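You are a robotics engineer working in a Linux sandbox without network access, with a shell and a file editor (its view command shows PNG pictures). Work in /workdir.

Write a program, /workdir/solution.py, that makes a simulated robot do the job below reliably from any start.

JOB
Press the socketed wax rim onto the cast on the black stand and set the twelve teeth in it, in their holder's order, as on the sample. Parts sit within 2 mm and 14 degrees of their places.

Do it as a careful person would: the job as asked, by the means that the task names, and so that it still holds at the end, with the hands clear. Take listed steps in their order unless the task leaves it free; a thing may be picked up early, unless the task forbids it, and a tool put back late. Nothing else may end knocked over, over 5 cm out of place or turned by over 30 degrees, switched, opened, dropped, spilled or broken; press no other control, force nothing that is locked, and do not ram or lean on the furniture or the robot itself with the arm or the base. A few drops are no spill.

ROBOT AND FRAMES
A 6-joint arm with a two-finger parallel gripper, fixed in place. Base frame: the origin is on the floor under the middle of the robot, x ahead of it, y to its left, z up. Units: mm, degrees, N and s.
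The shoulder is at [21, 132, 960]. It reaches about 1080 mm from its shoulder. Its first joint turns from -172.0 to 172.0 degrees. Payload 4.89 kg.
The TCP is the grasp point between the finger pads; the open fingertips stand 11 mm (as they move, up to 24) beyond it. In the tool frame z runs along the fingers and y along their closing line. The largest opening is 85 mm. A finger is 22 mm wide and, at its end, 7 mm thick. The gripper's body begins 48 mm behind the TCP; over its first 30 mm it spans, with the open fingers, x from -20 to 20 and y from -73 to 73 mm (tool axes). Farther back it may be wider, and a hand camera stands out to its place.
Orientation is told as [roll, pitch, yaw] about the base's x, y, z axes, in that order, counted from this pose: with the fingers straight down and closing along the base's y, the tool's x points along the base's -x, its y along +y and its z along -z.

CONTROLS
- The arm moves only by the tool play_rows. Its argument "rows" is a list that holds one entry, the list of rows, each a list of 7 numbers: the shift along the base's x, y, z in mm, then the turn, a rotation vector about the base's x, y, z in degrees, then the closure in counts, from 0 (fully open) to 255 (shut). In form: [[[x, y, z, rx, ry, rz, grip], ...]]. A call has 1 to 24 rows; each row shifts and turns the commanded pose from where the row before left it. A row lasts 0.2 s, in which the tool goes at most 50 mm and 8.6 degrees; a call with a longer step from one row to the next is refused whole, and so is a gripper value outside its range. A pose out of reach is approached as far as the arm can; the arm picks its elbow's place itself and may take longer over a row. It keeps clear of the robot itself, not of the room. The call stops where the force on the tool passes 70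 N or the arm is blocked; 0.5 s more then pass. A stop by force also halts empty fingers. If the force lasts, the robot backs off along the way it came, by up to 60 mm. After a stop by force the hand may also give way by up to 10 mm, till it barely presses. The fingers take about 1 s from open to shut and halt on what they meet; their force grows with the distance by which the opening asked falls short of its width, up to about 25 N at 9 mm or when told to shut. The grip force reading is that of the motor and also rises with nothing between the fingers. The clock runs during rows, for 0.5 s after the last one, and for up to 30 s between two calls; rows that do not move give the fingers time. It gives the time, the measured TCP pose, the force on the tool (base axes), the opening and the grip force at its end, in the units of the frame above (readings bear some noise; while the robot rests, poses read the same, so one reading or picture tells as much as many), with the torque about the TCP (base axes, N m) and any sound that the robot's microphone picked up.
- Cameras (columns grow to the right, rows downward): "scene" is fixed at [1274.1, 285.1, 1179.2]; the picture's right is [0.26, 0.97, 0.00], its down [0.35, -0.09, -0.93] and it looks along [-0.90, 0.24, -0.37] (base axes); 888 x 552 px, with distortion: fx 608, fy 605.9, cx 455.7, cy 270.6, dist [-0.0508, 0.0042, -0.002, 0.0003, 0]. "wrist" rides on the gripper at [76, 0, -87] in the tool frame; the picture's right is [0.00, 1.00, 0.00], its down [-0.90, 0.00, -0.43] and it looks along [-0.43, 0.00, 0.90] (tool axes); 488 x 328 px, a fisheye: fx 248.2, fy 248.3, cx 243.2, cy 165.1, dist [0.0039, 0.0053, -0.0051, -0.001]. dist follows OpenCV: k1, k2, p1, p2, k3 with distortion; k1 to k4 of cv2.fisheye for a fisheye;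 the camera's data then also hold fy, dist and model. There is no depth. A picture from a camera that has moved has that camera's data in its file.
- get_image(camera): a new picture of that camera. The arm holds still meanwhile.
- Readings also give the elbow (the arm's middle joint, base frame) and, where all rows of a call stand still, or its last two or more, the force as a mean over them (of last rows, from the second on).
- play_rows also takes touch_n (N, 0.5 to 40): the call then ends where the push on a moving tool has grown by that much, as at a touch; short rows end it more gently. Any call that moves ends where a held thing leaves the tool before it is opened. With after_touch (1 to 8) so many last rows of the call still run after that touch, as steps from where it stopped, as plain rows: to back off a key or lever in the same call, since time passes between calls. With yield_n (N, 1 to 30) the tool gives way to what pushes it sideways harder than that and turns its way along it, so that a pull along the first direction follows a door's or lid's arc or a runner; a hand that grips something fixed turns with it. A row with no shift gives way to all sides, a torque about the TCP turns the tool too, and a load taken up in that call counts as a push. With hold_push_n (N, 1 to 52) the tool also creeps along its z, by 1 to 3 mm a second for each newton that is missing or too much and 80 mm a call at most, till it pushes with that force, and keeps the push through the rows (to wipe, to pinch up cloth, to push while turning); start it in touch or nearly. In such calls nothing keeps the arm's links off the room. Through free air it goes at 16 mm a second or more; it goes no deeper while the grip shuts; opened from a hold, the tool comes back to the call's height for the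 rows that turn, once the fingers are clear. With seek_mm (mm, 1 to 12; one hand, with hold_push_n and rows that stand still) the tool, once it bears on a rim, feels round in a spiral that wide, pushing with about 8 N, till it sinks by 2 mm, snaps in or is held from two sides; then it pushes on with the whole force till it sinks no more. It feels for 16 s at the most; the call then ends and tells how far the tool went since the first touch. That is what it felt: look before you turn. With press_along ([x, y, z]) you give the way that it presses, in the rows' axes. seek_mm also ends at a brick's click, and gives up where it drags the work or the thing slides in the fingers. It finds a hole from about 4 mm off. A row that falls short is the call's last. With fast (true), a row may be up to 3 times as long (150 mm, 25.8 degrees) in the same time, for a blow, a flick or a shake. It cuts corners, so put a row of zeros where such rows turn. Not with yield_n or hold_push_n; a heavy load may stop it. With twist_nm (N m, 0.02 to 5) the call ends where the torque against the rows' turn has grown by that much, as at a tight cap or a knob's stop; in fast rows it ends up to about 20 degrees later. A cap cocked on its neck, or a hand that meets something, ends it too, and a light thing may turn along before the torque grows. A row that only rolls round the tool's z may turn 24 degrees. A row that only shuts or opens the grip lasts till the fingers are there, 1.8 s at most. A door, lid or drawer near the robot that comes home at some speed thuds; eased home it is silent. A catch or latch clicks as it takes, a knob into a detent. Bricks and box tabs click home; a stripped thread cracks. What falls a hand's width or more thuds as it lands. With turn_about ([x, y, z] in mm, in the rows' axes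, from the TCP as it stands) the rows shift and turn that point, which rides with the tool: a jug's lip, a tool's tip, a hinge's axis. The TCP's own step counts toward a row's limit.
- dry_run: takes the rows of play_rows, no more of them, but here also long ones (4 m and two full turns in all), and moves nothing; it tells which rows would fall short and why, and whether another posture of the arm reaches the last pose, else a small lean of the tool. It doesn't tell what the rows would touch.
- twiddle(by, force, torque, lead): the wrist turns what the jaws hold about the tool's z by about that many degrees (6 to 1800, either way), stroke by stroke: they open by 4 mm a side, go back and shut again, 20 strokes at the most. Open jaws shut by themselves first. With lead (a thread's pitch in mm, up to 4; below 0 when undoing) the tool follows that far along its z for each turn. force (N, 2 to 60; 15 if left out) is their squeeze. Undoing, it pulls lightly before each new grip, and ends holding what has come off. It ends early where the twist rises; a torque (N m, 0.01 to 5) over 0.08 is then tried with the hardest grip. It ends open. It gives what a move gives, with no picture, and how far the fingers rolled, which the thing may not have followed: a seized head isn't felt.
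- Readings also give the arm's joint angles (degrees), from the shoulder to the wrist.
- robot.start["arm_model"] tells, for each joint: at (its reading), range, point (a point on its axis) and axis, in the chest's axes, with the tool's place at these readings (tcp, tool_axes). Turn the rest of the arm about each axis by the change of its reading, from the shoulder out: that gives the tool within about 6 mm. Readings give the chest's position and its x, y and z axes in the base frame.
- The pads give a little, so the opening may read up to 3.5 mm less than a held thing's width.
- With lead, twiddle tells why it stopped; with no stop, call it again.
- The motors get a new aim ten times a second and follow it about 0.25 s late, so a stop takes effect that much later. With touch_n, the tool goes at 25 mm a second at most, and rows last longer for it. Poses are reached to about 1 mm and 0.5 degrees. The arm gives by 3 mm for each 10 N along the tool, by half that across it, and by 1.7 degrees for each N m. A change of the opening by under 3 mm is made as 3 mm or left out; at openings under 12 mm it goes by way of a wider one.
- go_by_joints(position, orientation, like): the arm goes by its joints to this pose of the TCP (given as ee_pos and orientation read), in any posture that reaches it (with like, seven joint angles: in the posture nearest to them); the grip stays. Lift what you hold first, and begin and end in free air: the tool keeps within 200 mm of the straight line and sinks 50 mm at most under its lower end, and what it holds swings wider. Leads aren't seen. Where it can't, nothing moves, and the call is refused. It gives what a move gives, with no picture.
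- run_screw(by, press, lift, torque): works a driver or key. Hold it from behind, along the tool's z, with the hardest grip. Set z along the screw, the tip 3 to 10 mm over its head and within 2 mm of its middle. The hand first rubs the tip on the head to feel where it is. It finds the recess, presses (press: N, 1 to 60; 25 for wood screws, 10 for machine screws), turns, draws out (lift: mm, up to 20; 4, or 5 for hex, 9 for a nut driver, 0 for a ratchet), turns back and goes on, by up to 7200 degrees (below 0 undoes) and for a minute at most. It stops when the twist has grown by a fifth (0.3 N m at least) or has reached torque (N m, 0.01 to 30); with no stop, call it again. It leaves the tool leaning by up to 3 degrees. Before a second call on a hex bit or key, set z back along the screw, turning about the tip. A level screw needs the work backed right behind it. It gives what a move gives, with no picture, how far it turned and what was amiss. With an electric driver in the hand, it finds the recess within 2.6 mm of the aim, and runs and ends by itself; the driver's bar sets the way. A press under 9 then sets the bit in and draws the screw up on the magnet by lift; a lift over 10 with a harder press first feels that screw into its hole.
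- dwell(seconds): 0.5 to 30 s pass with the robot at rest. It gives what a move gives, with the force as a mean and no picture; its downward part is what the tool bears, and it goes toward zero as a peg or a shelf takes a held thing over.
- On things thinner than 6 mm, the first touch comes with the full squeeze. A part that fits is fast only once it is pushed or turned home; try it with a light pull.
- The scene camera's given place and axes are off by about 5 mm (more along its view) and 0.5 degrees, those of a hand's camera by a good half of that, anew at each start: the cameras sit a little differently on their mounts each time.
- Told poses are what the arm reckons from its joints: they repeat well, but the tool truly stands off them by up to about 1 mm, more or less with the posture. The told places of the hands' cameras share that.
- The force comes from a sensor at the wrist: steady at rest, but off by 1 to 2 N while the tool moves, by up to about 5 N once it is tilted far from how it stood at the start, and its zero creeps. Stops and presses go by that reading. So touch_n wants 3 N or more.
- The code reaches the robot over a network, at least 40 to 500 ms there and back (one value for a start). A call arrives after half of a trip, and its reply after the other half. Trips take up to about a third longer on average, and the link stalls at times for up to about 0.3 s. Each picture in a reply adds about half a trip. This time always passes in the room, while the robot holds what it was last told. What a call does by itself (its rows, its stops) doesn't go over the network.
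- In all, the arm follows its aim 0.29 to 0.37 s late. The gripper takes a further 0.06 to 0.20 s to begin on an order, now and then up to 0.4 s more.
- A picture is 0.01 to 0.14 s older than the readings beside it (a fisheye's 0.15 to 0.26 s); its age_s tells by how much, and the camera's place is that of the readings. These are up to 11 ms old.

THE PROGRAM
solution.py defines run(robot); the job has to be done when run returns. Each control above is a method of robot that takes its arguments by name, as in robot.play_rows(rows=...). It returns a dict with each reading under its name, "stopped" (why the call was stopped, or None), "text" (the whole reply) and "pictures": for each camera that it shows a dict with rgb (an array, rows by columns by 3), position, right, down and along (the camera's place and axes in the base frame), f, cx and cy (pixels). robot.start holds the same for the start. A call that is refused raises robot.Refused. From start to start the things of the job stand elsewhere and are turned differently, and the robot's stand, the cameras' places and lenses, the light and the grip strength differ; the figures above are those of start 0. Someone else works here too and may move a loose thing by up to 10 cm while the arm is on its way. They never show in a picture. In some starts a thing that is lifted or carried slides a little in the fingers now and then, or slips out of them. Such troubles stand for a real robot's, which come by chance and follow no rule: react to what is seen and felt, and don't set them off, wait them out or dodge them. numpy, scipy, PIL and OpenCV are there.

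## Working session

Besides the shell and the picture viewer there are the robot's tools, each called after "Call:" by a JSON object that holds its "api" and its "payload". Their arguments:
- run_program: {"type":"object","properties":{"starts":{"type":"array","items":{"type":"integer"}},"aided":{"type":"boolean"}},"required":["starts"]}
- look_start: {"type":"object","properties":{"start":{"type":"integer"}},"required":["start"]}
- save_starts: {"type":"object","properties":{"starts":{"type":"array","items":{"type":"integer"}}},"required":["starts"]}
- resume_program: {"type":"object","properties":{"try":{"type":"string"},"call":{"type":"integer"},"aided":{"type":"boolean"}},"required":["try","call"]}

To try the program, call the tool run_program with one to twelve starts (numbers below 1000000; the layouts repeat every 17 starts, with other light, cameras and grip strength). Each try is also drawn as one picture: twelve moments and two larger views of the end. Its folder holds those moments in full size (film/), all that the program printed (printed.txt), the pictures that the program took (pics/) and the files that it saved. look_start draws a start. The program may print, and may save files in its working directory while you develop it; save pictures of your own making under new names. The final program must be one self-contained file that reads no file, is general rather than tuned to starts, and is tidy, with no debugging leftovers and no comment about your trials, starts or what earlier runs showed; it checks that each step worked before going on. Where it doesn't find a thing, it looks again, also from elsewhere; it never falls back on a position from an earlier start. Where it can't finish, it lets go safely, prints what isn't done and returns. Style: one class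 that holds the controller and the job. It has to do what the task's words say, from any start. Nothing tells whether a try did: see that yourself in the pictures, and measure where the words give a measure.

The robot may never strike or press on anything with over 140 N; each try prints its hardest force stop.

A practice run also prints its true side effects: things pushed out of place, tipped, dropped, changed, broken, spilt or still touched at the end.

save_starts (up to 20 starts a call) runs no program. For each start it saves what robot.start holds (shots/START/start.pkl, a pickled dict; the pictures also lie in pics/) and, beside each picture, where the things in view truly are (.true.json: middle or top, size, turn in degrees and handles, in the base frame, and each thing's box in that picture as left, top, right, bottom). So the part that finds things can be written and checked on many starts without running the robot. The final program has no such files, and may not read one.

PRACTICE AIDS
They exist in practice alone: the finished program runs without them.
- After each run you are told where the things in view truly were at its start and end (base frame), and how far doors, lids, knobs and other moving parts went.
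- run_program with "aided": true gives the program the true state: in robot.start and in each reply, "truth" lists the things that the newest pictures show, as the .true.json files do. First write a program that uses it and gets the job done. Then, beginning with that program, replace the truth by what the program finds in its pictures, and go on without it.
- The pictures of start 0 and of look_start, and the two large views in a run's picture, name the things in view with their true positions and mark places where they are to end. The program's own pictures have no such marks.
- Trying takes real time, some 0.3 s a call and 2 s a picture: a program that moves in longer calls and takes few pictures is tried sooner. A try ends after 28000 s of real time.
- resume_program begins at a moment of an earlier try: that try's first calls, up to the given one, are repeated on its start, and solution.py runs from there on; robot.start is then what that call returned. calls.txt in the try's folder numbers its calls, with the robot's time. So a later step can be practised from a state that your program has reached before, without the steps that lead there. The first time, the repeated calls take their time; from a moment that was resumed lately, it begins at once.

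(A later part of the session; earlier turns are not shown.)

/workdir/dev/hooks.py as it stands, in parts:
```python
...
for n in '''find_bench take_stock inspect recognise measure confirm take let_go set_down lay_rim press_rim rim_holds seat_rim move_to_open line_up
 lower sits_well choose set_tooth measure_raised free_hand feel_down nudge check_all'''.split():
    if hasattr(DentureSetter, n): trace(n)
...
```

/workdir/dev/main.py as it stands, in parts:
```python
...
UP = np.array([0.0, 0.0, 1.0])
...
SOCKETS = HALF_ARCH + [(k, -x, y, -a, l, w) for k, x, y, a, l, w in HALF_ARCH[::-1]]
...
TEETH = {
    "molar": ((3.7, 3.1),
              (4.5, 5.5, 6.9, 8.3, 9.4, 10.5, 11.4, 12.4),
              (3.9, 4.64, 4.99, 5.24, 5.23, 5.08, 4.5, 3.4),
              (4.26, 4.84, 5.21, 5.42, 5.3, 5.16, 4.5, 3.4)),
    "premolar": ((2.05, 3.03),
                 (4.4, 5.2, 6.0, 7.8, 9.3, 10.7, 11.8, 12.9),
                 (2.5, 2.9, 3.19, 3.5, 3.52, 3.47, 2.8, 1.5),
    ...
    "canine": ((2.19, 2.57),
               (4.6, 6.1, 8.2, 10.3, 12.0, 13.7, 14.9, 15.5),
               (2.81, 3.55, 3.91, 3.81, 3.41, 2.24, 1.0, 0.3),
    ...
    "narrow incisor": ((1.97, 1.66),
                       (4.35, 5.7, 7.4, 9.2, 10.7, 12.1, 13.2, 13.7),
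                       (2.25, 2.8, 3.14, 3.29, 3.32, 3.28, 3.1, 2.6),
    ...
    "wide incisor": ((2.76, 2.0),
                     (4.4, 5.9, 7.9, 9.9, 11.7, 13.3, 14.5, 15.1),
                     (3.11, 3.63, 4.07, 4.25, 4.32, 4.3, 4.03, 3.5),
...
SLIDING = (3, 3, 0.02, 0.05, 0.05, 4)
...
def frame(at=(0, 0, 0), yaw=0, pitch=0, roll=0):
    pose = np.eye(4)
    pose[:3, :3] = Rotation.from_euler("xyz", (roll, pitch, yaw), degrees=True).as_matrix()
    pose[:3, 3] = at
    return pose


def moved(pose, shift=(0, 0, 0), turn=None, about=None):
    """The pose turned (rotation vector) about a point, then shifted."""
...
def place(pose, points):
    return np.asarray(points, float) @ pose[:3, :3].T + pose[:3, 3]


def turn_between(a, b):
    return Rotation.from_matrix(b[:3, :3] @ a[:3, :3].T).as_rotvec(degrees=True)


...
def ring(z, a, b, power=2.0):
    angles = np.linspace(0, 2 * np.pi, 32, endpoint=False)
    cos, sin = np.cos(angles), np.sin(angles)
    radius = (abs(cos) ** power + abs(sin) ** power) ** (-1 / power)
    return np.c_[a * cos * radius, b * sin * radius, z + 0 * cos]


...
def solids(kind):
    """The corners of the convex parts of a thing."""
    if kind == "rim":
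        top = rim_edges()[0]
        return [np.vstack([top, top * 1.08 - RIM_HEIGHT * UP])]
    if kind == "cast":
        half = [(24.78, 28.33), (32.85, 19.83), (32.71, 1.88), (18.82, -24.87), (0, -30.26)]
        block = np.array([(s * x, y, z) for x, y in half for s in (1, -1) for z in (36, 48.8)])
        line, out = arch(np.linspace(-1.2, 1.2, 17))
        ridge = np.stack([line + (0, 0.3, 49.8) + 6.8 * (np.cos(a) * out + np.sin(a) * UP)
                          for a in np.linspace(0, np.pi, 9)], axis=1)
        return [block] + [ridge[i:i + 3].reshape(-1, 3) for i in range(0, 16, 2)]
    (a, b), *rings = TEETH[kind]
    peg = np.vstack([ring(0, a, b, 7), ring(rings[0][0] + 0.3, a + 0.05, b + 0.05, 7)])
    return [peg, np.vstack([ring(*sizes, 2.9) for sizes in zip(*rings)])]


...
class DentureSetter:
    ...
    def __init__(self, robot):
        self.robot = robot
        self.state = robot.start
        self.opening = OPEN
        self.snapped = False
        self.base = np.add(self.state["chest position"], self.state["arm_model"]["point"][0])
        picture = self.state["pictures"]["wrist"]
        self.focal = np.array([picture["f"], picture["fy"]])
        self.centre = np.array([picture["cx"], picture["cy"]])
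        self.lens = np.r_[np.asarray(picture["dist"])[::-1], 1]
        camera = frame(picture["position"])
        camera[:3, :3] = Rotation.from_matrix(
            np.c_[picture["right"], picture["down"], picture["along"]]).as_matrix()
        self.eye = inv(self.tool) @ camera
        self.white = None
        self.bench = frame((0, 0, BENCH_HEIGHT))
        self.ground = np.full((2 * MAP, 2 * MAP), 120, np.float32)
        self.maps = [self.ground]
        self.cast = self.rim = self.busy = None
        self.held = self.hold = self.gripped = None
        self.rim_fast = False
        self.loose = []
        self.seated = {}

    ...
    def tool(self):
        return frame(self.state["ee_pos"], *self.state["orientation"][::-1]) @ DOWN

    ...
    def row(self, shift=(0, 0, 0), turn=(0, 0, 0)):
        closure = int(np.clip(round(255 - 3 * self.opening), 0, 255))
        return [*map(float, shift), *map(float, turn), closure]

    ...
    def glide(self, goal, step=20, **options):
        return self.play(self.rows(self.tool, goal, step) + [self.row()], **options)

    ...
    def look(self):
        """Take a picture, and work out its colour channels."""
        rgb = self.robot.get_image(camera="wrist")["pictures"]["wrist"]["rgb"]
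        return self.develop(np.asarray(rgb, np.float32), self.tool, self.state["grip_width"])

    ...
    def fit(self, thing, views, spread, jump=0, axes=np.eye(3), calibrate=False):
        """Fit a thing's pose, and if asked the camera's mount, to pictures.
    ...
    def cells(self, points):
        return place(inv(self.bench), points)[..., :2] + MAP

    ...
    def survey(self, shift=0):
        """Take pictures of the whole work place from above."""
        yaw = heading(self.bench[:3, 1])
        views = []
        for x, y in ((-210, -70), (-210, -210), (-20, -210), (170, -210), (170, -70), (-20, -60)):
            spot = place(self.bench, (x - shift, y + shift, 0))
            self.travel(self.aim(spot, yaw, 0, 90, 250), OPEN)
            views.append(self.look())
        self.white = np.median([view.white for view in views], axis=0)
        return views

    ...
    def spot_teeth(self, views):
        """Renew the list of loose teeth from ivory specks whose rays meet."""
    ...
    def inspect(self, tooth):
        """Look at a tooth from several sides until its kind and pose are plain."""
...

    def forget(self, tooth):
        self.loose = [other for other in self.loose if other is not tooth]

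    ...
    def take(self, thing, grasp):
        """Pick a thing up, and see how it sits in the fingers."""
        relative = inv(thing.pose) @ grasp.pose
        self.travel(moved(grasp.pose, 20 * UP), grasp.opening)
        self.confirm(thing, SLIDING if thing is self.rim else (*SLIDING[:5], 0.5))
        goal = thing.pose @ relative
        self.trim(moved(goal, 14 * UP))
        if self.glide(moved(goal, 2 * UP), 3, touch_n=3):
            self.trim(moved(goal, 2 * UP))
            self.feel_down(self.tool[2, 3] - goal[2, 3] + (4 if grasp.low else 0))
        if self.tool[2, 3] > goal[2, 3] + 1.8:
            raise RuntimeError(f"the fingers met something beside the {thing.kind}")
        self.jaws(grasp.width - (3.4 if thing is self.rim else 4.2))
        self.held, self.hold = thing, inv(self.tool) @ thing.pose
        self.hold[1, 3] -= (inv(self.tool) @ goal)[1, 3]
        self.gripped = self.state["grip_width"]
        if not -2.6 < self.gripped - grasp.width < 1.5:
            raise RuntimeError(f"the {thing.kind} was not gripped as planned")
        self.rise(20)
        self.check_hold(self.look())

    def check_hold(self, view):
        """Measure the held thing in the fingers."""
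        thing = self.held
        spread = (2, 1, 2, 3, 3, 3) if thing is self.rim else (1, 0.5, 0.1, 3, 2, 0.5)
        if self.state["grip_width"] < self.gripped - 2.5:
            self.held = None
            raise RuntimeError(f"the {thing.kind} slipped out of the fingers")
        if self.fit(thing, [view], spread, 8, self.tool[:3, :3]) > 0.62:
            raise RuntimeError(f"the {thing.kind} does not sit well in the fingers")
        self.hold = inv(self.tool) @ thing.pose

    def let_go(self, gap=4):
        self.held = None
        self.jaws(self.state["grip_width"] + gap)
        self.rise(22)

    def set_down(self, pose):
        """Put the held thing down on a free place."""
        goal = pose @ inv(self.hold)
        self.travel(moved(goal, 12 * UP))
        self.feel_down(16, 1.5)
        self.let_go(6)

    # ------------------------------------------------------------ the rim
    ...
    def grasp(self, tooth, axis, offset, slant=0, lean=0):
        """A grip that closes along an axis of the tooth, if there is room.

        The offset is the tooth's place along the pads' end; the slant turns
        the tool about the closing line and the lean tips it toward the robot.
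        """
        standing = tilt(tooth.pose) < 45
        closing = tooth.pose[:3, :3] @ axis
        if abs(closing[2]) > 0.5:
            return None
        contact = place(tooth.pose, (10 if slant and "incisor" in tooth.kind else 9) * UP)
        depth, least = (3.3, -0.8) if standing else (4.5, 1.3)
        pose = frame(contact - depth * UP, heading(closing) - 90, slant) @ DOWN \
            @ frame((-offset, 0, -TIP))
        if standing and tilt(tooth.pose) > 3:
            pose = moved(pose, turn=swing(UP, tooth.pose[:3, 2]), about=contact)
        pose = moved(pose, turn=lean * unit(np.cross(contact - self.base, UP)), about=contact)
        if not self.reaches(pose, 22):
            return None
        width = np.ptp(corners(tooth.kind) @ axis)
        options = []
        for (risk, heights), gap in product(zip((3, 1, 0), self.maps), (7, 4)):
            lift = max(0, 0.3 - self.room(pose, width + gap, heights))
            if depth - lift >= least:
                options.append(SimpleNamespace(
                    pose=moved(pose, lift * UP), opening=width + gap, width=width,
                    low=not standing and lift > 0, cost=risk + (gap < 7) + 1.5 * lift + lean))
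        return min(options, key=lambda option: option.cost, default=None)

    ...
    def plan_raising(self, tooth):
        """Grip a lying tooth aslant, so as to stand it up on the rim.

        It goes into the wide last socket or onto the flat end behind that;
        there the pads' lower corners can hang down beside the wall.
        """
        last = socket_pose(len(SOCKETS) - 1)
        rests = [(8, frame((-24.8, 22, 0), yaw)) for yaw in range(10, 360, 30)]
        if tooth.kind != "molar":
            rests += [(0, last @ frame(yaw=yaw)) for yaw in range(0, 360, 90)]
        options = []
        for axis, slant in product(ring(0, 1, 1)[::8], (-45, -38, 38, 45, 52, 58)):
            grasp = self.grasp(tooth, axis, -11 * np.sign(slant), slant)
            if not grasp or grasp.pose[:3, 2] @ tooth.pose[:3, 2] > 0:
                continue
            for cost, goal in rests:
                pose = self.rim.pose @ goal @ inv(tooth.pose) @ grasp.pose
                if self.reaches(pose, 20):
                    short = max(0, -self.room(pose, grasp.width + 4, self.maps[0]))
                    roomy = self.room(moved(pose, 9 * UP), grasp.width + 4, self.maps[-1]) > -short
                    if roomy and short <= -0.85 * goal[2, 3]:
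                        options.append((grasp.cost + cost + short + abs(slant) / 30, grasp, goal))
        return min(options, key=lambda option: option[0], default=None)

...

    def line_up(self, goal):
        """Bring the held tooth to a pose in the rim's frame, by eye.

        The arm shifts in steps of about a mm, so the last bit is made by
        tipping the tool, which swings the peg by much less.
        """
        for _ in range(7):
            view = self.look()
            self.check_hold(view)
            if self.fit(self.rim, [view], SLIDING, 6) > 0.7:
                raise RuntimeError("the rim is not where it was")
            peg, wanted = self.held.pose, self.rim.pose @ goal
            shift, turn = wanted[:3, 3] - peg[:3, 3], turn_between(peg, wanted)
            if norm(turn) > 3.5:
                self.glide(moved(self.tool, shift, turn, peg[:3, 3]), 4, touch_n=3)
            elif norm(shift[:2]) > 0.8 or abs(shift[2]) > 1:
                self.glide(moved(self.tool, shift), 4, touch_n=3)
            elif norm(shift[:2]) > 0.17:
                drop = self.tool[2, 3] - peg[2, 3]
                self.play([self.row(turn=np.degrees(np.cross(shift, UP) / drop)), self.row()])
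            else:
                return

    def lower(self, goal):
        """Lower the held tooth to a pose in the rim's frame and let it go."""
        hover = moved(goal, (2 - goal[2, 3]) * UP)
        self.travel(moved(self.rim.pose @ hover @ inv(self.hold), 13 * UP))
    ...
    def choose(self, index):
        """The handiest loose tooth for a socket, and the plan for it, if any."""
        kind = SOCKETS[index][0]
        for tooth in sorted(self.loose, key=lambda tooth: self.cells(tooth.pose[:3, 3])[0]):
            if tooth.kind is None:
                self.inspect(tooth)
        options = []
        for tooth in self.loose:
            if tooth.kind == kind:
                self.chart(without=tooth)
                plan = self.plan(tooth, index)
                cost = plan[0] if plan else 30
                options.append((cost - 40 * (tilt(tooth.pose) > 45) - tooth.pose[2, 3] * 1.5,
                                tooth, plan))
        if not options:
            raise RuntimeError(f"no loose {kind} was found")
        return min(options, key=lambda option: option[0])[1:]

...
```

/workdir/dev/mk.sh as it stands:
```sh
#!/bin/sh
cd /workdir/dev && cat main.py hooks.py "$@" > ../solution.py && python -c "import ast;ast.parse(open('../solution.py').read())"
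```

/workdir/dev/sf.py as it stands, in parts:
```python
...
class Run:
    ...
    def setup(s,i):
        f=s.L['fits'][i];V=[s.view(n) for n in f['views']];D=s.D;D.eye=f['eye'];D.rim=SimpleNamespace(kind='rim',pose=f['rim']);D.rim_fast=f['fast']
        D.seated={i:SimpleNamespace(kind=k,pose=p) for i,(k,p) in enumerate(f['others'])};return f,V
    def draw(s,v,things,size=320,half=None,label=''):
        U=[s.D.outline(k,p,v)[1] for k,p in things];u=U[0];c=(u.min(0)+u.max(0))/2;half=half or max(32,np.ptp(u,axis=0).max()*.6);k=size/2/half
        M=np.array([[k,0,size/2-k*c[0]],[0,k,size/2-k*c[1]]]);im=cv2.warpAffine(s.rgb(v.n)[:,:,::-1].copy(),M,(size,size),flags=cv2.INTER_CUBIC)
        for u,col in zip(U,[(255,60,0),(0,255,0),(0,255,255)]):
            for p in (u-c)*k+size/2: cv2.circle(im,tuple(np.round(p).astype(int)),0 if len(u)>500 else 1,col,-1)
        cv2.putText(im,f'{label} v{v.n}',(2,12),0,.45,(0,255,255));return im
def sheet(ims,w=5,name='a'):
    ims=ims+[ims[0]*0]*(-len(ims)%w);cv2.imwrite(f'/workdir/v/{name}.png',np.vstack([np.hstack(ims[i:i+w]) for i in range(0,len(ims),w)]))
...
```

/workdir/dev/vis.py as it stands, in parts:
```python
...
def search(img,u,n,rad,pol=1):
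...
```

View /workdir/v/a.png

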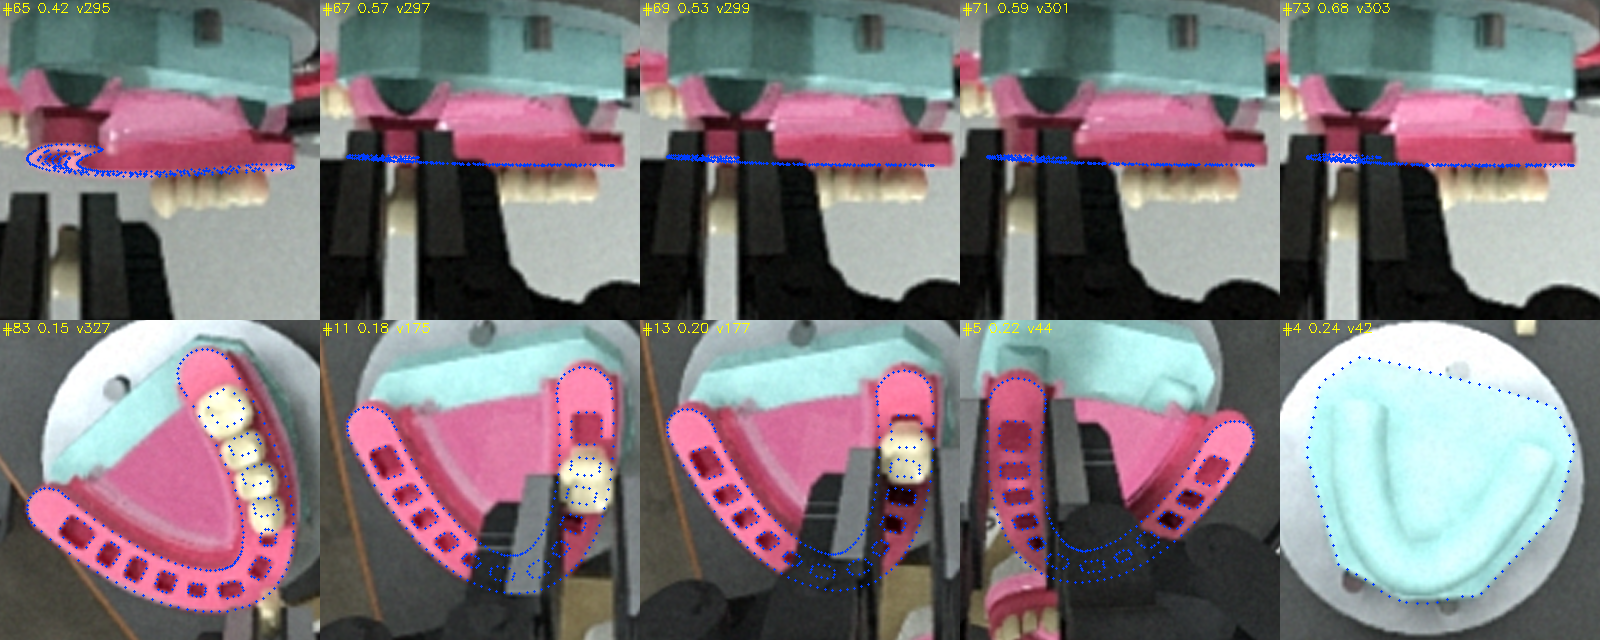

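```bash
cd /workdir/dev && cat > ed.py <<'E'
class Ed:
    def __init__(s): s.s=open('/workdir/dev/main.py').read()
    def r(s,a,b):
        assert s.s.count(a)==1,(s.s.count(a),a); s.s=s.s.replace(a,b)
    def f(s,name,new):
        import re
        m=re.search(r'^( *)(@\w+.*\n *)?def '+name+r'\(',s.s,re.M); ind=m.group(1)
        e=re.compile(r'\n\n+(?= {0,%d}\S)'%len(ind)).search(s.s,m.end())
        s.s=s.s[:m.start()]+new.strip('\n')+s.s[e.start():] if new else s.s[:m.start()]+s.s[e.end():]
    def __enter__(s): return s
    def __exit__(s,t,*a):
        if t is None: compile(s.s,'m','exec'); open('/workdir/dev/main.py','w').write(s.s)
E
python - <<'E'
from ed import Ed
with Ed() as e:
    for old in ("(4.5, 5.5, 6.9, 8.3, 9.4, 10.5, 11.4, 12.4)","(4.4, 5.2, 6.0, 7.8, 9.3, 10.7, 11.8, 12.9)","(4.6, 6.1, 8.2, 10.3, 12.0, 13.7, 14.9, 15.5)","(4.35, 5.7, 7.4, 9.2, 10.7, 12.1, 13.2, 13.7)","(4.4, 5.9, 7.9, 9.9, 11.7, 13.3, 14.5, 15.1)"):
        e.r(old,str(tuple(round(x+.8,1) for x in eval(old))))
    e.r("peg = np.vstack([ring(0, a, b, 7), ring(rings[0][0] + 0.3, a + 0.05, b + 0.05, 7)])",
        "peg = np.vstack([ring(0, a - 0.7, b - 0.7, 7), ring(1, a, b, 7),\n                     ring(rings[0][0] + 0.3, a + 0.05, b + 0.05, 7)])")
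    e.r('contact = place(tooth.pose, (10 if slant and "incisor" in tooth.kind else 9) * UP)','contact = place(tooth.pose, (11.3 if slant and "incisor" in tooth.kind else 9.5) * UP)')
    e.f('check_hold','''
    def check_hold(self, view):
        """Measure the held thing in the fingers, where it may have slid."""
        thing, axes = self.held, self.tool[:3, :3]
        if self.state["grip_width"] < self.gripped - 2.5:
            self.held = None
            raise RuntimeError(f"the {thing.kind} slipped out of the fingers")
        if thing is self.rim:
            misfit = self.fit(thing, [view], (2, 1, 2, 3, 3, 3), 8, axes)
        else:
            thing.pose = self.tool @ self.first_hold
            slid = SimpleNamespace(**vars(thing))
            self.held = slid
            slid_misfit = self.fit(slid, [view], (1, 0.5, 1, 3, 8, 1), 8, axes)
            self.held = thing
            misfit = self.fit(thing, [view], (0.08, 0.4, 0.03, 1.2, 0.4, 0.3), 1, axes)
            if slid_misfit < misfit - 0.15:
                thing.pose, misfit = slid.pose, slid_misfit
                self.first_hold = inv(self.tool) @ thing.pose
        if misfit > 0.75:
            raise RuntimeError(f"the {thing.kind} does not sit well in the fingers")
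        self.hold = inv(self.tool) @ thing.pose
''')
    e.r("self.held = self.hold = self.gripped = None","self.held = self.hold = self.first_hold = self.gripped = None")
    e.r('''        self.gripped = self.state["grip_width"]
''','''        self.first_hold, self.gripped = self.hold, self.state["grip_width"]
''')
    e.f('line_up','''
    def line_up(self, goal):
        """Bring the held tooth to a pose in the rim's frame, by eye.

        The arm shifts in steps of about a mm, so the last bit is made by
        tipping the tool, which swings the peg by much less.
        """
        for _ in range(7):
            view = self.look()
            self.check_hold(view)
            from_above = (self.tool @ self.eye)[2, 3] > self.rim.pose[2, 3] + 60
            if from_above and self.fit(self.rim, [view], SLIDING, 6) > 0.6:
                raise RuntimeError("the rim is not where it was")
            peg, wanted = self.held.pose, self.rim.pose @ goal
            shift, turn = wanted[:3, 3] - peg[:3, 3], turn_between(peg, wanted)
            upright = self.tool[2, 2] < -0.95
            if norm(turn) > (3.5 if upright else 1.5):
                self.glide(moved(self.tool, shift, turn, peg[:3, 3]), 4, touch_n=3)
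            elif norm(shift[:2]) > 0.75 or abs(shift[2]) > 1:
                self.glide(moved(self.tool, shift), 4, touch_n=3)
            elif norm(shift[:2]) > 0.22 and upright:
                drop = self.tool[2, 3] - peg[2, 3]
                self.play([self.row(turn=np.degrees(np.cross(shift, UP) / drop)), self.row()])
            else:
                return
''')
    e.r('''        for x, y in ((-210, -70), (-210, -210), (-20, -210), (170, -210), (170, -70), (-20, -60)):''','''        for x, y in ((-210, -70), (-210, -210), (-20, -210), (170, -210), (190, -70),
                     (60, -50), (-70, -30)):''')
    e.r('''        for tooth in sorted(self.loose, key=lambda tooth: self.cells(tooth.pose[:3, 3])[0]):
            if tooth.kind is None:
                self.inspect(tooth)
''','''        if any(tooth.kind is None for tooth in self.loose):
            self.sort_teeth()
''')
    e.r('''    def forget(self, tooth):''','''    def sort_teeth(self):
        """Inspect the specks, likeliest first, until all teeth are known."""
        for shift in (None, 20, -35):
            if shift is not None:
                self.spot_teeth(self.survey(shift))
            for tooth in [tooth for tooth in self.loose if tooth.kind is None]:
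                if sum(t.kind is not None for t in self.loose) + len(self.seated) < len(SOCKETS):
                    self.inspect(tooth)
                else:
                    self.forget(tooth)
            if len(self.loose) + len(self.seated) >= len(SOCKETS):
                return

    def forget(self, tooth):''')
    e.r('''            rests += [(0, last @ frame(yaw=yaw)) for yaw in range(0, 360, 90)]
''','''            for yaw, side in product(range(0, 360, 90), (1, -1)):
                play = 2.6 - TEETH[tooth.kind][0][yaw % 180 == 0]
                rests += [(0, last @ frame((0, side * play, 0), yaw))] if play > 0 else []
''')
s=open('hooks.py').read().replace("nudge check_all","nudge check_all sort_teeth");open('hooks.py','w').write(s)
E
./mk.sh
```

```text
(no output)
```

Call:
{"api": "run_program", "payload": {"starts": [1,10,0], "aided": true}}

```text
start 1: the program ran to its end; ended at 2398 s after 1513 calls; force stops 0; side effects: none; picture: runs/016_start1/film.png
truly, at the start (base frame, mm): cast stand middle [536.0, 386.0, 809.0], turned 53.0 degrees; large cheek tooth middle [556.0, 544.0, 795.0], turned 2.0 degrees; small cheek tooth middle [539.0, 485.0, 787.0], turned -60.0 degrees; small cheek tooth middle [377.0, 514.0, 787.0], turned 16.0 degrees; pointed tooth middle [403.0, 548.0, 788.0], turned -131.0 degrees; wide front tooth middle [708.0, 367.0, 783.0], turned -104.0 degrees; wide front tooth middle [440.0, 640.0, 788.0], turned -118.0 degrees; pointed tooth middle [439.0, 429.0, 788.0], turned 147.0 degrees; small cheek tooth middle [533.0, 520.0, 787.0], turned 137.0 degrees; small cheek tooth middle [563.0, 463.0, 787.0], turned 119.0 degrees; large cheek tooth middle [752.0, 408.0, 787.0], turned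 26.0 degrees; socketed wax rim middle [466.0, 507.0, 788.0], turned 128.0 degrees; tall snuffing thimble middle [559.0, 686.0, 797.0], turned -45.0 degrees; hot rim plate middle [533.0, 768.0, 789.0], turned -42.0 degrees; tooth holder middle [615.0, 516.0, 786.0], turned -45.0 degrees
truly, at the end (base frame, mm): cast stand middle [536.0, 386.0, 809.0], turned 53.0 degrees; large cheek tooth middle [539.0, 413.0, 847.0], turned -46.0 degrees; small cheek tooth middle [530.0, 368.0, 849.0], turned -15.0 degrees; small cheek tooth middle [545.0, 406.0, 847.0], turned -50.0 degrees; pointed tooth middle [539.0, 366.0, 851.0], turned 174.0 degrees; narrow front tooth middle [557.0, 385.0, 848.0], turned -79.0 degrees; wide front tooth middle [708.0, 367.0, 783.0], turned -104.0 degrees; wide front tooth middle [551.0, 369.0, 848.0], turned -150.0 degrees; narrow front tooth middle [509.0, 445.0, 783.0], turned -174.0 degrees; pointed tooth middle [554.0, 392.0, 849.0], turned -64.0 degrees; small cheek tooth middle [437.0, 475.0, 787.0], turned 160.0 degrees; small cheek tooth middle [550.0, 399.0, 847.0], turned -57.0 degrees; large cheek tooth middle [512.0, 374.0, 847.0], turned 154.0 degrees; socketed wax rim middle [538.0, 385.0, 838.0], turned 54.0 degrees; tooth holder middle [615.0, 516.0, 786.0], turned -45.0 degrees; sample denture middle [640.0, 329.0, 803.0], turned -49.0 degrees
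truly, parts that move: kitchen scale tare button slides from 0 (shut) to 2 (open) mm: -0 at the start, -0 to -0 on the way, -0 at the end
Trouble: there is no room to grip the wide incisor.
Trouble: there is no room to grip the wide incisor.
Trouble: there is no room to grip the wide incisor.
Trouble: there is no room to grip the wide incisor.
Trouble: the rim is not where it was.
Trouble: the rim is not where it was.
Trouble: the rim is not where it was.
Trouble: the narrow incisor was not gripped as planned.
Trouble: the canine did not go into its socket.
Trouble: the canine did not go into its socket.
Trouble: the rim is not where it was.
Trouble: the rim is not where it was.
Trouble: the rim is not where it was.
Trouble: the rim is not where it was.
Trouble: the rim is not where it was.
Trouble: the rim is not where it was.
Trouble: the rim is not where it was.
Trouble: the rim is not where it was.
Trouble: there is no free place to look from.
Not done: tooth 11, tooth 22, tooth 25
calls 1513 clock 2398.0 cpu 71

start 10: the program ran to its end; ended at 1451 s after 780 calls; force stops 0; side effects: none; picture: runs/016_start10/film.png
truly, at the start (base frame, mm): cast stand middle [562.0, 481.0, 809.0], turned -40.0 degrees; large cheek tooth middle [565.0, 374.0, 787.0], turned 72.0 degrees; small cheek tooth middle [595.0, 566.0, 784.0], turned 11.0 degrees; small cheek tooth middle [582.0, 601.0, 795.0], turned 121.0 degrees; pointed tooth middle [481.0, 597.0, 788.0], turned -123.0 degrees; narrow front tooth middle [635.0, 513.0, 783.0], turned 76.0 degrees; wide front tooth middle [686.0, 490.0, 796.0], turned -35.0 degrees; wide front tooth middle [636.0, 441.0, 783.0], turned 66.0 degrees; narrow front tooth middle [495.0, 514.0, 787.0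], turned 2.0 degrees; pointed tooth middle [613.0, 537.0, 783.0], turned 65.0 degrees; small cheek tooth middle [613.0, 644.0, 787.0], turned 110.0 degrees; small cheek tooth middle [435.0, 611.0, 787.0], turned -156.0 degrees; large cheek tooth middle [439.0, 515.0, 787.0], turned 151.0 degrees; socketed wax rim middle [426.0, 694.0, 788.0], turned -57.0 degrees; sample denture middle [675.0, 364.0, 803.0], turned -49.0 degrees
truly, at the end (base frame, mm): cast stand middle [562.0, 481.0, 809.0], turned -40.0 degrees; large cheek tooth middle [552.0, 506.0, 847.0], turned 61.0 degrees; small cheek tooth middle [595.0, 566.0, 784.0], turned 11.0 degrees; small cheek tooth middle [574.0, 466.0, 847.0], turned 29.0 degrees; pointed tooth middle [543.0, 483.0, 849.0], turned -101.0 degrees; narrow front tooth middle [635.0, 513.0, 783.0], turned 76.0 degrees; wide front tooth middle [543.0, 467.0, 848.0], turned -65.0 degrees; wide front tooth middle [551.0, 461.0, 848.0], turned 164.0 degrees; narrow front tooth middle [542.0, 475.0, 848.0], turned -89.0 degrees; pointed tooth middle [566.0, 463.0, 849.0], turned 21.0 degrees; small cheek tooth middle [548.0, 498.0, 847.0], turned 66.0 degrees; small cheek tooth middle [435.0, 611.0, 787.0], turned -156.0 degrees; large cheek tooth middle [588.0, 475.0, 847.0], turned 40.0 degrees; socketed wax rim middle [560.0, 479.0, 838.0], turned -40.0 degrees; tooth holder middle [678.0, 524.0, 786.0], turned -45.0 degrees; sample denture middle [675.0, 364.0, 803.0], turned -49.0 degrees
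truly, parts that move: kitchen scale tare button slides from 0 (shut) to 2 (open) mm: -0 at the start, -0 to -0 on the way, -0 at the end
Trouble: there is no room to grip the premolar.
Trouble: there is no room to grip the premolar.
Trouble: there is no room to grip the premolar.
Trouble: there is no room to grip the premolar.
Trouble: there is no room to grip the narrow incisor.
Trouble: there is no room to grip the narrow incisor.
Trouble: there is no room to grip the narrow incisor.
Trouble: there is no room to grip the narrow incisor.
Trouble: there is no room to grip the premolar.
Trouble: there is no room to grip the premolar.
Trouble: there is no room to grip the premolar.
Trouble: there is no room to grip the premolar.
Not done: tooth 15, tooth 12, tooth 24
calls 780 clock 1451.3 cpu 49

start 0: the program ran to its end; ended at 1915 s after 910 calls; force stops 0; side effects: none; picture: runs/016_start0/film.png
truly, at the start (base frame, mm): cast stand middle [643.0, 477.0, 809.0], turned -180.0 degrees; large cheek tooth middle [670.0, 571.0, 795.0], turned 156.0 degrees; small cheek tooth middle [519.0, 483.0, 787.0], turned -21.0 degrees; small cheek tooth middle [840.0, 414.0, 787.0], turned -148.0 degrees; pointed tooth middle [847.0, 454.0, 788.0], turned -178.0 degrees; narrow front tooth middle [717.0, 536.0, 795.0], turned -163.0 degrees; wide front tooth middle [627.0, 668.0, 783.0], turned 137.0 degrees; wide front tooth middle [593.0, 651.0, 783.0], turned 97.0 degrees; narrow front tooth middle [835.0, 383.0, 787.0], turned 121.0 degrees; pointed tooth middle [506.0, 508.0, 788.0], turned 2.0 degrees; small cheek tooth middle [699.0, 416.0, 787.0], turned 128.0 degrees; small cheek tooth middle [752.0, 491.0, 795.0], turned 172.0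 degrees; large cheek tooth middle [844.0, 494.0, 787.0], turned -87.0 degrees; socketed wax rim middle [543.0, 550.0, 788.0], turned -37.0 degrees; sample denture middle [746.0, 364.0, 803.0], turned -49.0 degrees
truly, at the end (base frame, mm): cast stand middle [643.0, 477.0, 809.0], turned -180.0 degrees; large cheek tooth middle [619.0, 464.0, 847.0], turned 80.0 degrees; small cheek tooth middle [662.0, 480.0, 847.0], turned -71.0 degrees; small cheek tooth middle [624.0, 481.0, 847.0], turned -111.0 degrees; pointed tooth middle [659.0, 488.0, 849.0], turned -61.0 degrees; narrow front tooth middle [632.0, 494.0, 848.0], turned -131.0 degrees; wide front tooth middle [638.0, 500.0, 848.0], turned -156.0 degrees; wide front tooth middle [648.0, 499.0, 848.0], turned 156.0 degrees; narrow front tooth middle [729.0, 489.0, 783.0], turned 147.0 degrees; pointed tooth middle [627.0, 488.0, 849.0], turned -119.0 degrees; small cheek tooth middle [664.0, 473.0, 847.0], turned -71.0 degrees; small cheek tooth middle [621.0, 473.0, 847.0], turned 76.0 degrees; large cheek tooth middle [666.0, 464.0, 847.0], turned -78.0 degrees; socketed wax rim middle [643.0, 479.0, 838.0], turned 180.0 degrees; tooth holder middle [721.0, 552.0, 786.0], turned -45.0 degrees; sample denture middle [746.0, 364.0, 803.0], turned -49.0 degrees
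truly, parts that move: kitchen scale tare button slides from 0 (shut) to 2 (open) mm: -0 at the start, -0 to -0 on the way, -0 at the end
Trouble: the wide incisor is not where it was.
Trouble: the rim is not where it was.
Trouble: the rim is not where it was.
Trouble: the narrow incisor did not stay upright.
Trouble: the narrow incisor slipped out of the fingers.
Trouble: the narrow incisor did not stay upright.
Trouble: the rim is not where it was.
Not done: tooth 22
calls 910 clock 1915.2 cpu 40
```

```bash
cd /workdir && for s in 1 0; do echo == $s; grep -B4 -E '!! ' runs/016_start$s/trace.txt | grep -vE '^--' | awk '!(/!!/ && prev~/!!/){print} {prev=$0}' | cut -c1-165 | head -64; done
```

```text
== 1
 311 set_tooth 5
 311  choose 5
 311   -> (<wide incisor [715.11 364.74 783.01] yaw -104.7 tilt 95.1>,None)
 311  move_to_open <wide incisor [715.11 364.74 783.01] yaw -104.7 tilt 95.1> 5
 311   !! there is no room to grip the wide incisor
 340     recognise (v335,v338,v340) [707.01 367.11 781.81] {}
 340      -> (<wide incisor [715.26 364.65 782.93] yaw -104.1 tilt 95.7 m=0.09>,<wide incisor [715.41 365.79 781.86] yaw -149.8 tilt 83.1 m=0.43>)
 340   -> (<wide incisor [715.26 364.65 782.93] yaw -104.1 tilt 95.7>,None)
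 340  move_to_open <wide incisor [715.26 364.65 782.93] yaw -104.1 tilt 95.7> 5
 340   !! there is no room to grip the wide incisor
 369     recognise (v364,v367,v369) [707.2  367.15 781.53] {}
 369      -> (<wide incisor [715.27 364.63 783.06] yaw -104.3 tilt 95.3 m=0.10>,<wide incisor [715.43 365.74 781.99] yaw -144.2 tilt 83.5 m=0.45>)
 369   -> (<wide incisor [715.27 364.63 783.06] yaw -104.3 tilt 95.3>,None)
 369  move_to_open <wide incisor [715.27 364.63 783.06] yaw -104.3 tilt 95.3> 5
 369   !! there is no room to grip the wide incisor
 398     recognise (v393,v396,v398) [707.28 367.05 781.79] {}
 398      -> (<wide incisor [715.27 364.72 783.08] yaw -104.3 tilt 95.4 m=0.10>,<wide incisor [715.6  365.91 781.84] yaw -127.8 tilt 84.8 m=0.44>)
 398   -> (<wide incisor [715.27 364.72 783.08] yaw -104.3 tilt 95.4>,None)
 398  move_to_open <wide incisor [715.27 364.72 783.08] yaw -104.3 tilt 95.4> 5
 398   !! there is no room to grip the wide incisor
 469    fit#169 <rim [536.8  385.85 844.7 ] yaw 55.8 tilt 0.1> (v469) misfit 0.44 d [ 0.16 -0.15  0.  ] [0.  0.  0.1] 
 471    fit#170 <narrow incisor [545.32 366.87 846.5 ] yaw -173.0 tilt 1.5> (v471) misfit 0.46 d [ 0.07 -0.11 -0.27] [-0.8 -1.7 -0. ] 
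 471    fit#171 <narrow incisor [545.25 366.94 846.77] yaw -173.0 tilt 2.3> (v471) misfit 0.44 d [ 0.   -0.04 -0.  ] [-0.4 -0.1 -0. ] 
 471    fit#172 <rim [534.89 382.28 844.7 ] yaw 54.4 tilt 0.1> (v471) misfit 0.78 d [-1.91 -3.57  0.  ] [-0.   0.  -1.4] 
 471    !! the rim is not where it was
 577    fit#251 <rim [539.22 385.08 844.74] yaw 54.5 tilt 0.1> (v577) misfit 0.55 d [-0.41  0.21 -0.  ] [-0.  0. -0.] 
 579    fit#252 <narrow incisor [548.52 366.08 846.32] yaw -172.1 tilt 0.2> (v579) misfit 0.48 d [ 0.09  0.15 -0.09] [1.1 0.  0.4] 
 579    fit#253 <narrow incisor [548.43 365.94 846.41] yaw -172.4 tilt 1.0> (v579) misfit 0.44 d [0.   0.01 0.  ] [0.3 0.1 0.1] 
 579    fit#254 <rim [539.61 385.15 844.74] yaw 55.3 tilt 0.1> (v579) misfit 0.62 d [ 0.39  0.07 -0.  ] [-0.  -0.   0.9] 
 579    !! the rim is not where it was
 653    fit#284 <rim [536.97 386.1  844.62] yaw 55.5 tilt 0.1> (v653) misfit 0.51 d [0.19 0.38 0.  ] [ 0.   0.  -0.3] 
 655    fit#285 <narrow incisor [544.19 366.01 847.07] yaw -172.8 tilt 10.4> (v655) misfit 0.46 d [-1.01 -0.04 -0.15] [ 2.2 -9.8  0.3] 
 655    fit#286 <narrow incisor [545.21 366.01 847.22] yaw -172.9 tilt 0.3> (v655) misfit 0.54 d [ 0.   -0.04 -0.  ] [-0. -0. -0.] 
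 655    fit#287 <rim [535.71 385.05 844.62] yaw 57.2 tilt 0.1> (v655) misfit 0.71 d [-1.26 -1.05 -0.  ] [-0.  -0.   1.8] 
 655    !! the rim is not where it was
 692   feel_down 5.99
 693      ~ stopped in row 6: the force on the tool changed by as much a  [408.8, 472.4, 803.1] F [0.5, 0.4, 1.0] w 12.5 0.1
 693    -> True
 694     ~   [408.8, 472.3, 803.1] F [0.4, 0.4, 0.2] w 1.3 0.1
 694   !! the narrow incisor was not gripped as planned
 787    fit#403 <rim [537.83 385.54 844.58] yaw 55.7 tilt 0.1> (v787) misfit 0.45 d [-0.1   0.07  0.  ] [ 0.   0.  -0.1] 
 788   feel_down 9.12 0.70
 789      ~ stopped in row 5: the force on the tool changed by as much a  [537.2, 367.7, 876.5] F [0.5, -0.6, -0.4] w 7.7 22.2
 789    -> True
 790   !! the canine did not go into its socket
 931    fit#508 <rim [537.41 385.77 844.63] yaw 55.2 tilt 0.1> (v931) misfit 0.46 d [-0.12  0.13 -0.  ] [ 0.   0.  -0.1] 
 931   feel_down 9.17 0.70
 932      ~ stopped in row 6: the force on the tool changed by as much a  [533.5, 365.9, 876.2] F [0.7, -0.8, -0.6] w 7.7 21.9
 932    -> True
 933   !! the canine did not go into its socket
1057    fit#598 <rim [536.16 386.07 844.64] yaw 54.8 tilt 0.3> (v1057) misfit 0.51 d [ 0.9 -0.4  0. ] [0.  0.  0.3] 
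1059    fit#599 <premolar [525.82 368.32 847.33] yaw 165.8 tilt 8.1> (v1059) misfit 0.44 d [-2.63  0.28  0.42] [-1.3 -8.1 -0.1] 
1059    fit#600 <premolar [528.42 367.85 846.9 ] yaw 165.9 tilt 0.7> (v1059) misfit 0.72 d [-0.03 -0.18 -0.  ] [ 0.3 -0.   0. ] 
1059    fit#601 <rim [538.95 383.06 844.64] yaw 53.1 tilt 0.3> (v1059) misfit 0.60 d [ 2.79 -3.01 -0.  ] [-0.   0.  -1.7] 
1059    !! the rim is not where it was
1103    fit#611 <rim [539.35 383.12 844.73] yaw 53.5 tilt 0.0> (v1103) misfit 0.59 d [ 3.17 -3.02 -0.  ] [-0.   0.  -1.2] 
1105    fit#612 <premolar [531.09 365.47 846.74] yaw 164.9 tilt 4.9> (v1105) misfit 0.35 d [-0.3  0.  -0.3] [-1.4 -4.8 -0.1] 
1105    fit#613 <premolar [531.37 365.55 847.04] yaw 165.0 tilt 0.2> (v1105) misfit 0.56 d [-0.01  0.08 -0.  ] [-0.  -0.2  0. ] 
1105    fit#614 <rim [539.97 382.72 844.73] yaw 52.7 tilt 0.0> (v1105) misfit 0.61 d [ 0.62 -0.4  -0.  ] [ 0.   0.  -0.8] 
1105    !! the rim is not where it was
1178    fit#650 <rim [536.89 382.98 844.72] yaw 53.9 tilt 0.1> (v1178) misfit 0.59 d [ 1.09 -2.81  0.  ] [ 0.  -0.  -1.1] 
1180    fit#651 <premolar [523.32 367.84 845.44] yaw 159.0 tilt 15.4> (v1180) misfit 0.56 d [ 1.14  0.17 -0.76] [ 3.2 15.  -0.2] 
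1180    fit#652 <premolar [522.13 367.57 846.21] yaw 159.5 tilt 0.1> (v1180) misfit 0.43 d [-0.05 -0.1   0.  ] [ 0.1 -0.1 -0. ] 
1180    fit#653 <rim [540.15 381.75 844.72] yaw 54.8 tilt 0.1> (v1180) misfit 0.63 d [ 3.25 -1.23 -0.  ] [0.  0.  0.9] 
== 0
 308  move_to_open <wide incisor [585.42 649.08 784.17] yaw 97.0 tilt 95.5> 5
 308   take <wide incisor [585.42 649.08 784.17] yaw 97.0 tilt 95.5> <grasp [586.85 649.37 804.82] yaw 7.0 tilt 0.0 op 15.6 cost 3.1>
 310    confirm <wide incisor [585.42 649.08 784.17] yaw 97.0 tilt 95.5> (3,3,0.02,0.05,0.05,0.50)
 311     fit#120 <wide incisor [585.84 647.65 784.17] yaw 97.0 tilt 95.5> (v311) misfit 0.74 d [ 0.42 -1.43 -0.  ] [ 0. -0.  0.] 
 311     !! the wide incisor is not where it was
 466    fit#190 <rim [642.5  476.18 845.73] yaw 179.4 tilt 0.0> (v466) misfit 0.58 d [ 0.24 -0.27  0.  ] [-0. -0. -1.] 
 468    fit#191 <wide incisor [647.34 499.11 847.33] yaw -24.3 tilt 0.4> (v468) misfit 0.32 d [-0.12  0.01 -0.62] [-0.1  0.4 -0.1] 
 468    fit#192 <wide incisor [647.46 499.18 847.95] yaw -24.2 tilt 0.8> (v468) misfit 0.37 d [ 0.01  0.08 -0.  ] [ 0.1 -0.1 -0. ] 
 468    fit#193 <rim [642.04 476.27 845.73] yaw 180.0 tilt 0.0> (v468) misfit 0.62 d [-0.47  0.09  0.  ] [-0.  -0.   0.6] 
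 468    !! the rim is not where it was
 541    fit#226 <rim [642.98 476.23 845.62] yaw -179.8 tilt 0.0> (v541) misfit 0.46 d [ 0.06 -0.14  0.  ] [-0.   0.  -0.2] 
 543    fit#227 <narrow incisor [654.84 493.27 847.68] yaw -48.0 tilt 4.5> (v543) misfit 0.61 d [ 0.87 -1.16 -0.26] [-3.  -2.9  0.3] 
 543    fit#228 <narrow incisor [653.98 494.45 847.94] yaw -48.3 tilt 1.1> (v543) misfit 0.55 d [0.02 0.03 0.  ] [ 0.  -0.1 -0. ] 
 543    fit#229 <rim [642.52 479.81 845.62] yaw 178.8 tilt 0.0> (v543) misfit 0.71 d [-0.46  3.58  0.  ] [-0.  -0.  -1.4] 
 543    !! the rim is not where it was
 612      ~   [643.4, 457.1, 862.6] F [-0.9, -0.7, 2.2] w 5.5 0.0
 613  measure_raised <narrow incisor [664.8  463.53 841.71] yaw 10.1 tilt 0.3> [-22.83  12.21  -4.8 ] yaw -169.8 tilt 0.0
 619   fit#245 <narrow incisor [663.81 468.64 835.87] yaw 22.7 tilt 12.2> (v615,v617,v619) misfit 0.70 d [-1.93  4.91 -4.86] [ 8.2  9.1 12.1] 
 619   fit#246 <narrow incisor [663.81 468.69 835.63] yaw 21.2 tilt 13.1> (v615,v617,v619) misfit 0.63 d [ 0.    0.06 -0.23] [-1.4  1.9 -1.5] 
 619   !! the narrow incisor did not stay upright
 655   fit#250 <narrow incisor [543.39 567.89 801.42] yaw 96.1 tilt 82.9> (v655) misfit 0.72 d [-0.12  0.01 -0.01] [ 0.   0.2 -0.1] 
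 655  lower [-22.83  12.21  -4.8 ] yaw -169.8 tilt 0.0
 656     ~ stopped in row 4: the held thing left the tool; the commande  [543.4, 585.9, 898.0] F [0.8, 0.1, -1.5] w 0.8 0.1
 657   line_up [-22.83  12.21   2.  ] yaw -169.8 tilt 0.0
 658    !! the narrow incisor slipped out of the fingers
 720      ~   [677.0, 431.4, 864.1] F [-0.7, -1.7, -0.1] w 10.0 0.1
 721  measure_raised <narrow incisor [667.34 453.53 845.79] yaw -170.3 tilt 0.4> [-24.8  22.    0. ] yaw 10.0 tilt 0.0
 727   fit#264 <narrow incisor [668.22 454.28 844.64] yaw -169.8 tilt 10.9> (v723,v725,v727) misfit 0.72 d [ 0.74  0.26 -0.95] [  1.  -10.9   0.2] 
 727   fit#265 <narrow incisor [668.26 454.33 844.51] yaw -157.1 tilt 13.3> (v723,v725,v727) misfit 0.68 d [ 0.03  0.05 -0.13] [-2.2 -2.6 12.2] 
 727   !! the narrow incisor did not stay upright
 847    fit#346 <rim [643.06 476.24 845.61] yaw -180.0 tilt 0.1> (v847) misfit 0.38 d [0.1 0.5 0. ] [-0.   0.   0.2] 
 849    fit#347 <molar [666.82 464.48 846.29] yaw -80.0 tilt 2.8> (v849) misfit 0.27 d [ 0.11  0.23 -0.92] [ 3.  -0.7  0. ] 
 849    fit#348 <molar [666.7  464.31 847.21] yaw -80.1 tilt 0.7> (v849) misfit 0.32 d [-0.02  0.06 -0.01] [-0.2 -0.4 -0. ] 
 849    fit#349 <rim [640.63 478.3  845.61] yaw 176.8 tilt 0.1> (v849) misfit 0.85 d [-2.43  2.07  0.  ] [-0.  -0.  -3.2] 
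 849    !! the rim is not where it was
```

```bash
cd /workdir/dev && python - <<'E'
from sf import *
ims=[]
for r,ii in (('016_start1',(169,172,251,403,508,601)),('016_start0',(190,226,346,349,120,250,245))):
    R=Run(r)
    for i in ii:
        f,V=R.setup(i);ims+=[R.draw(v,[(f['kind'],f['pose'])],label=f"#{i} {f['misfit']:.2f}",half=90 if i==245 else None) for v in V]
sheet(ims)
E
sed -n '/^ 5[89][0-9]/,/^ 613/p' ../runs/016_start0/trace.txt | cut -c1-170 | tail -32
```

```text
 586   inspect <narrow incisor [542.85 573.42 782.28] yaw -137.3 tilt 84.2>
 592    recognise (v588,v590,v592) [544.19 565.57 783.1 ] {}
 592     -> (<narrow incisor [542.78 573.72 782.23] yaw -130.2 tilt 83.2 m=0.13>,<narrow incisor [542.46 573.65 782.69] yaw 14.1 tilt 90.7 m=0.41>)
 592  choose 7
 592   -> (<narrow incisor [542.78 573.72 782.23] yaw -130.2 tilt 83.2>,(7.26,<grasp [545.29 556.39 806.44] yaw 97.6 tilt 142.0 op 12.8 cost 2.2>,[-22.83  12.21  -4.8 ] y
 592  take <narrow incisor [542.78 573.72 782.23] yaw -130.2 tilt 83.2> <grasp [545.29 556.39 806.44] yaw 97.6 tilt 142.0 op 12.8 cost 2.2>
 594     ~   [544.8, 556.6, 826.4] F [-0.2, -2.0, 0.3] w 13.2 0.1
 594   confirm <narrow incisor [542.78 573.72 782.23] yaw -130.2 tilt 83.2> (3,3,0.02,0.05,0.05,0.50)
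 595    fit#234 <narrow incisor [542.81 573.58 782.23] yaw -130.0 tilt 83.2> (v595) misfit 0.17 d [ 0.03 -0.14  0.  ] [0.  0.  0.1] 
 597   feel_down 6.26
 598      ~ stopped in row 5: the force on the tool changed by as much a  [545.7, 556.0, 806.0] F [-0.5, -1.6, 1.0] w 13.2 0.0
 598    -> True
 599     ~   [545.7, 556.0, 806.0] F [-0.3, -1.5, 0.9] w 4.3 21.4
 601   fit#235 <narrow incisor [545.04 573.23 801.95] yaw -143.9 tilt 85.1> (v601) misfit 0.90 d [ 2.23 -0.4  -0.08] [1.1 4.3 4.7] 
 601   fit#236 <narrow incisor [542.65 573.61 802.04] yaw -129.6 tilt 83.2> (v601) misfit 0.60 d [-0.16 -0.01  0.01] [ 0.  -0.1 -0.1] 
 601  lower [-22.83  12.21  -4.8 ] yaw -169.8 tilt 0.0
 602     ~ stopped in row 4: the held thing left the tool; the commande  [545.1, 555.8, 887.9] F [-0.6, -2.1, -0.2] w 1.9 0.0
 603   line_up [-22.83  12.21   2.  ] yaw -169.8 tilt 0.0
 604    fit#237 <narrow incisor [665.56 463.98 858.65] yaw 11.2 tilt 1.9> (v604) misfit 0.52 d [-0.06  0.09 -2.01] [0.2 1.8 1.3] 
 604    fit#238 <narrow incisor [665.6  463.97 860.66] yaw 10.2 tilt 0.3> (v604) misfit 0.60 d [-0.02  0.08  0.  ] [0.2 0.1 0.3] 
 606    fit#239 <narrow incisor [665.63 462.78 846.46] yaw 11.0 tilt 2.9> (v606) misfit 0.49 d [ 0.2   0.12 -0.9 ] [-0.1  2.8  1.2] 
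 606    fit#240 <narrow incisor [665.43 462.63 847.35] yaw 9.9 tilt 0.1> (v606) misfit 0.70 d [ 0.   -0.03 -0.01] [0.1 0.  0.1] 
 608    fit#241 <narrow incisor [666.38 464.5  846.54] yaw 11.5 tilt 0.6> (v608) misfit 0.53 d [ 0.07  0.01 -1.07] [0.8 0.4 1.5] 
 608    fit#242 <narrow incisor [666.29 464.57 847.61] yaw 10.1 tilt 0.3> (v608) misfit 0.61 d [-0.02  0.08 -0.  ] [0.1 0.  0.1] 
 610    fit#243 <narrow incisor [666.1  463.67 846.71] yaw 10.9 tilt 0.2> (v610) misfit 0.54 d [ 0.01 -0.07 -1.1 ] [ 0.5 -0.   0.9] 
 610    fit#244 <narrow incisor [666.09 463.78 847.81] yaw 10.2 tilt 0.2> (v610) misfit 0.61 d [-0.01  0.04  0.  ] [0.1 0.  0.2] 
 610   feel_down 9.60 0.70
 611      ~ stopped in row 12: the force on the tool changed by as much   [643.0, 457.3, 862.1] F [0.4, -1.7, 1.3] w 1.9 0.1
 611    -> True
 611   let_go
 612      ~   [643.4, 457.1, 862.6] F [-0.9, -0.7, 2.2] w 5.5 0.0
 613  measure_raised <narrow incisor [664.8  463.53 841.71] yaw 10.1 tilt 0.3> [-22.83  12.21  -4.8 ] yaw -169.8 tilt 0.0
```

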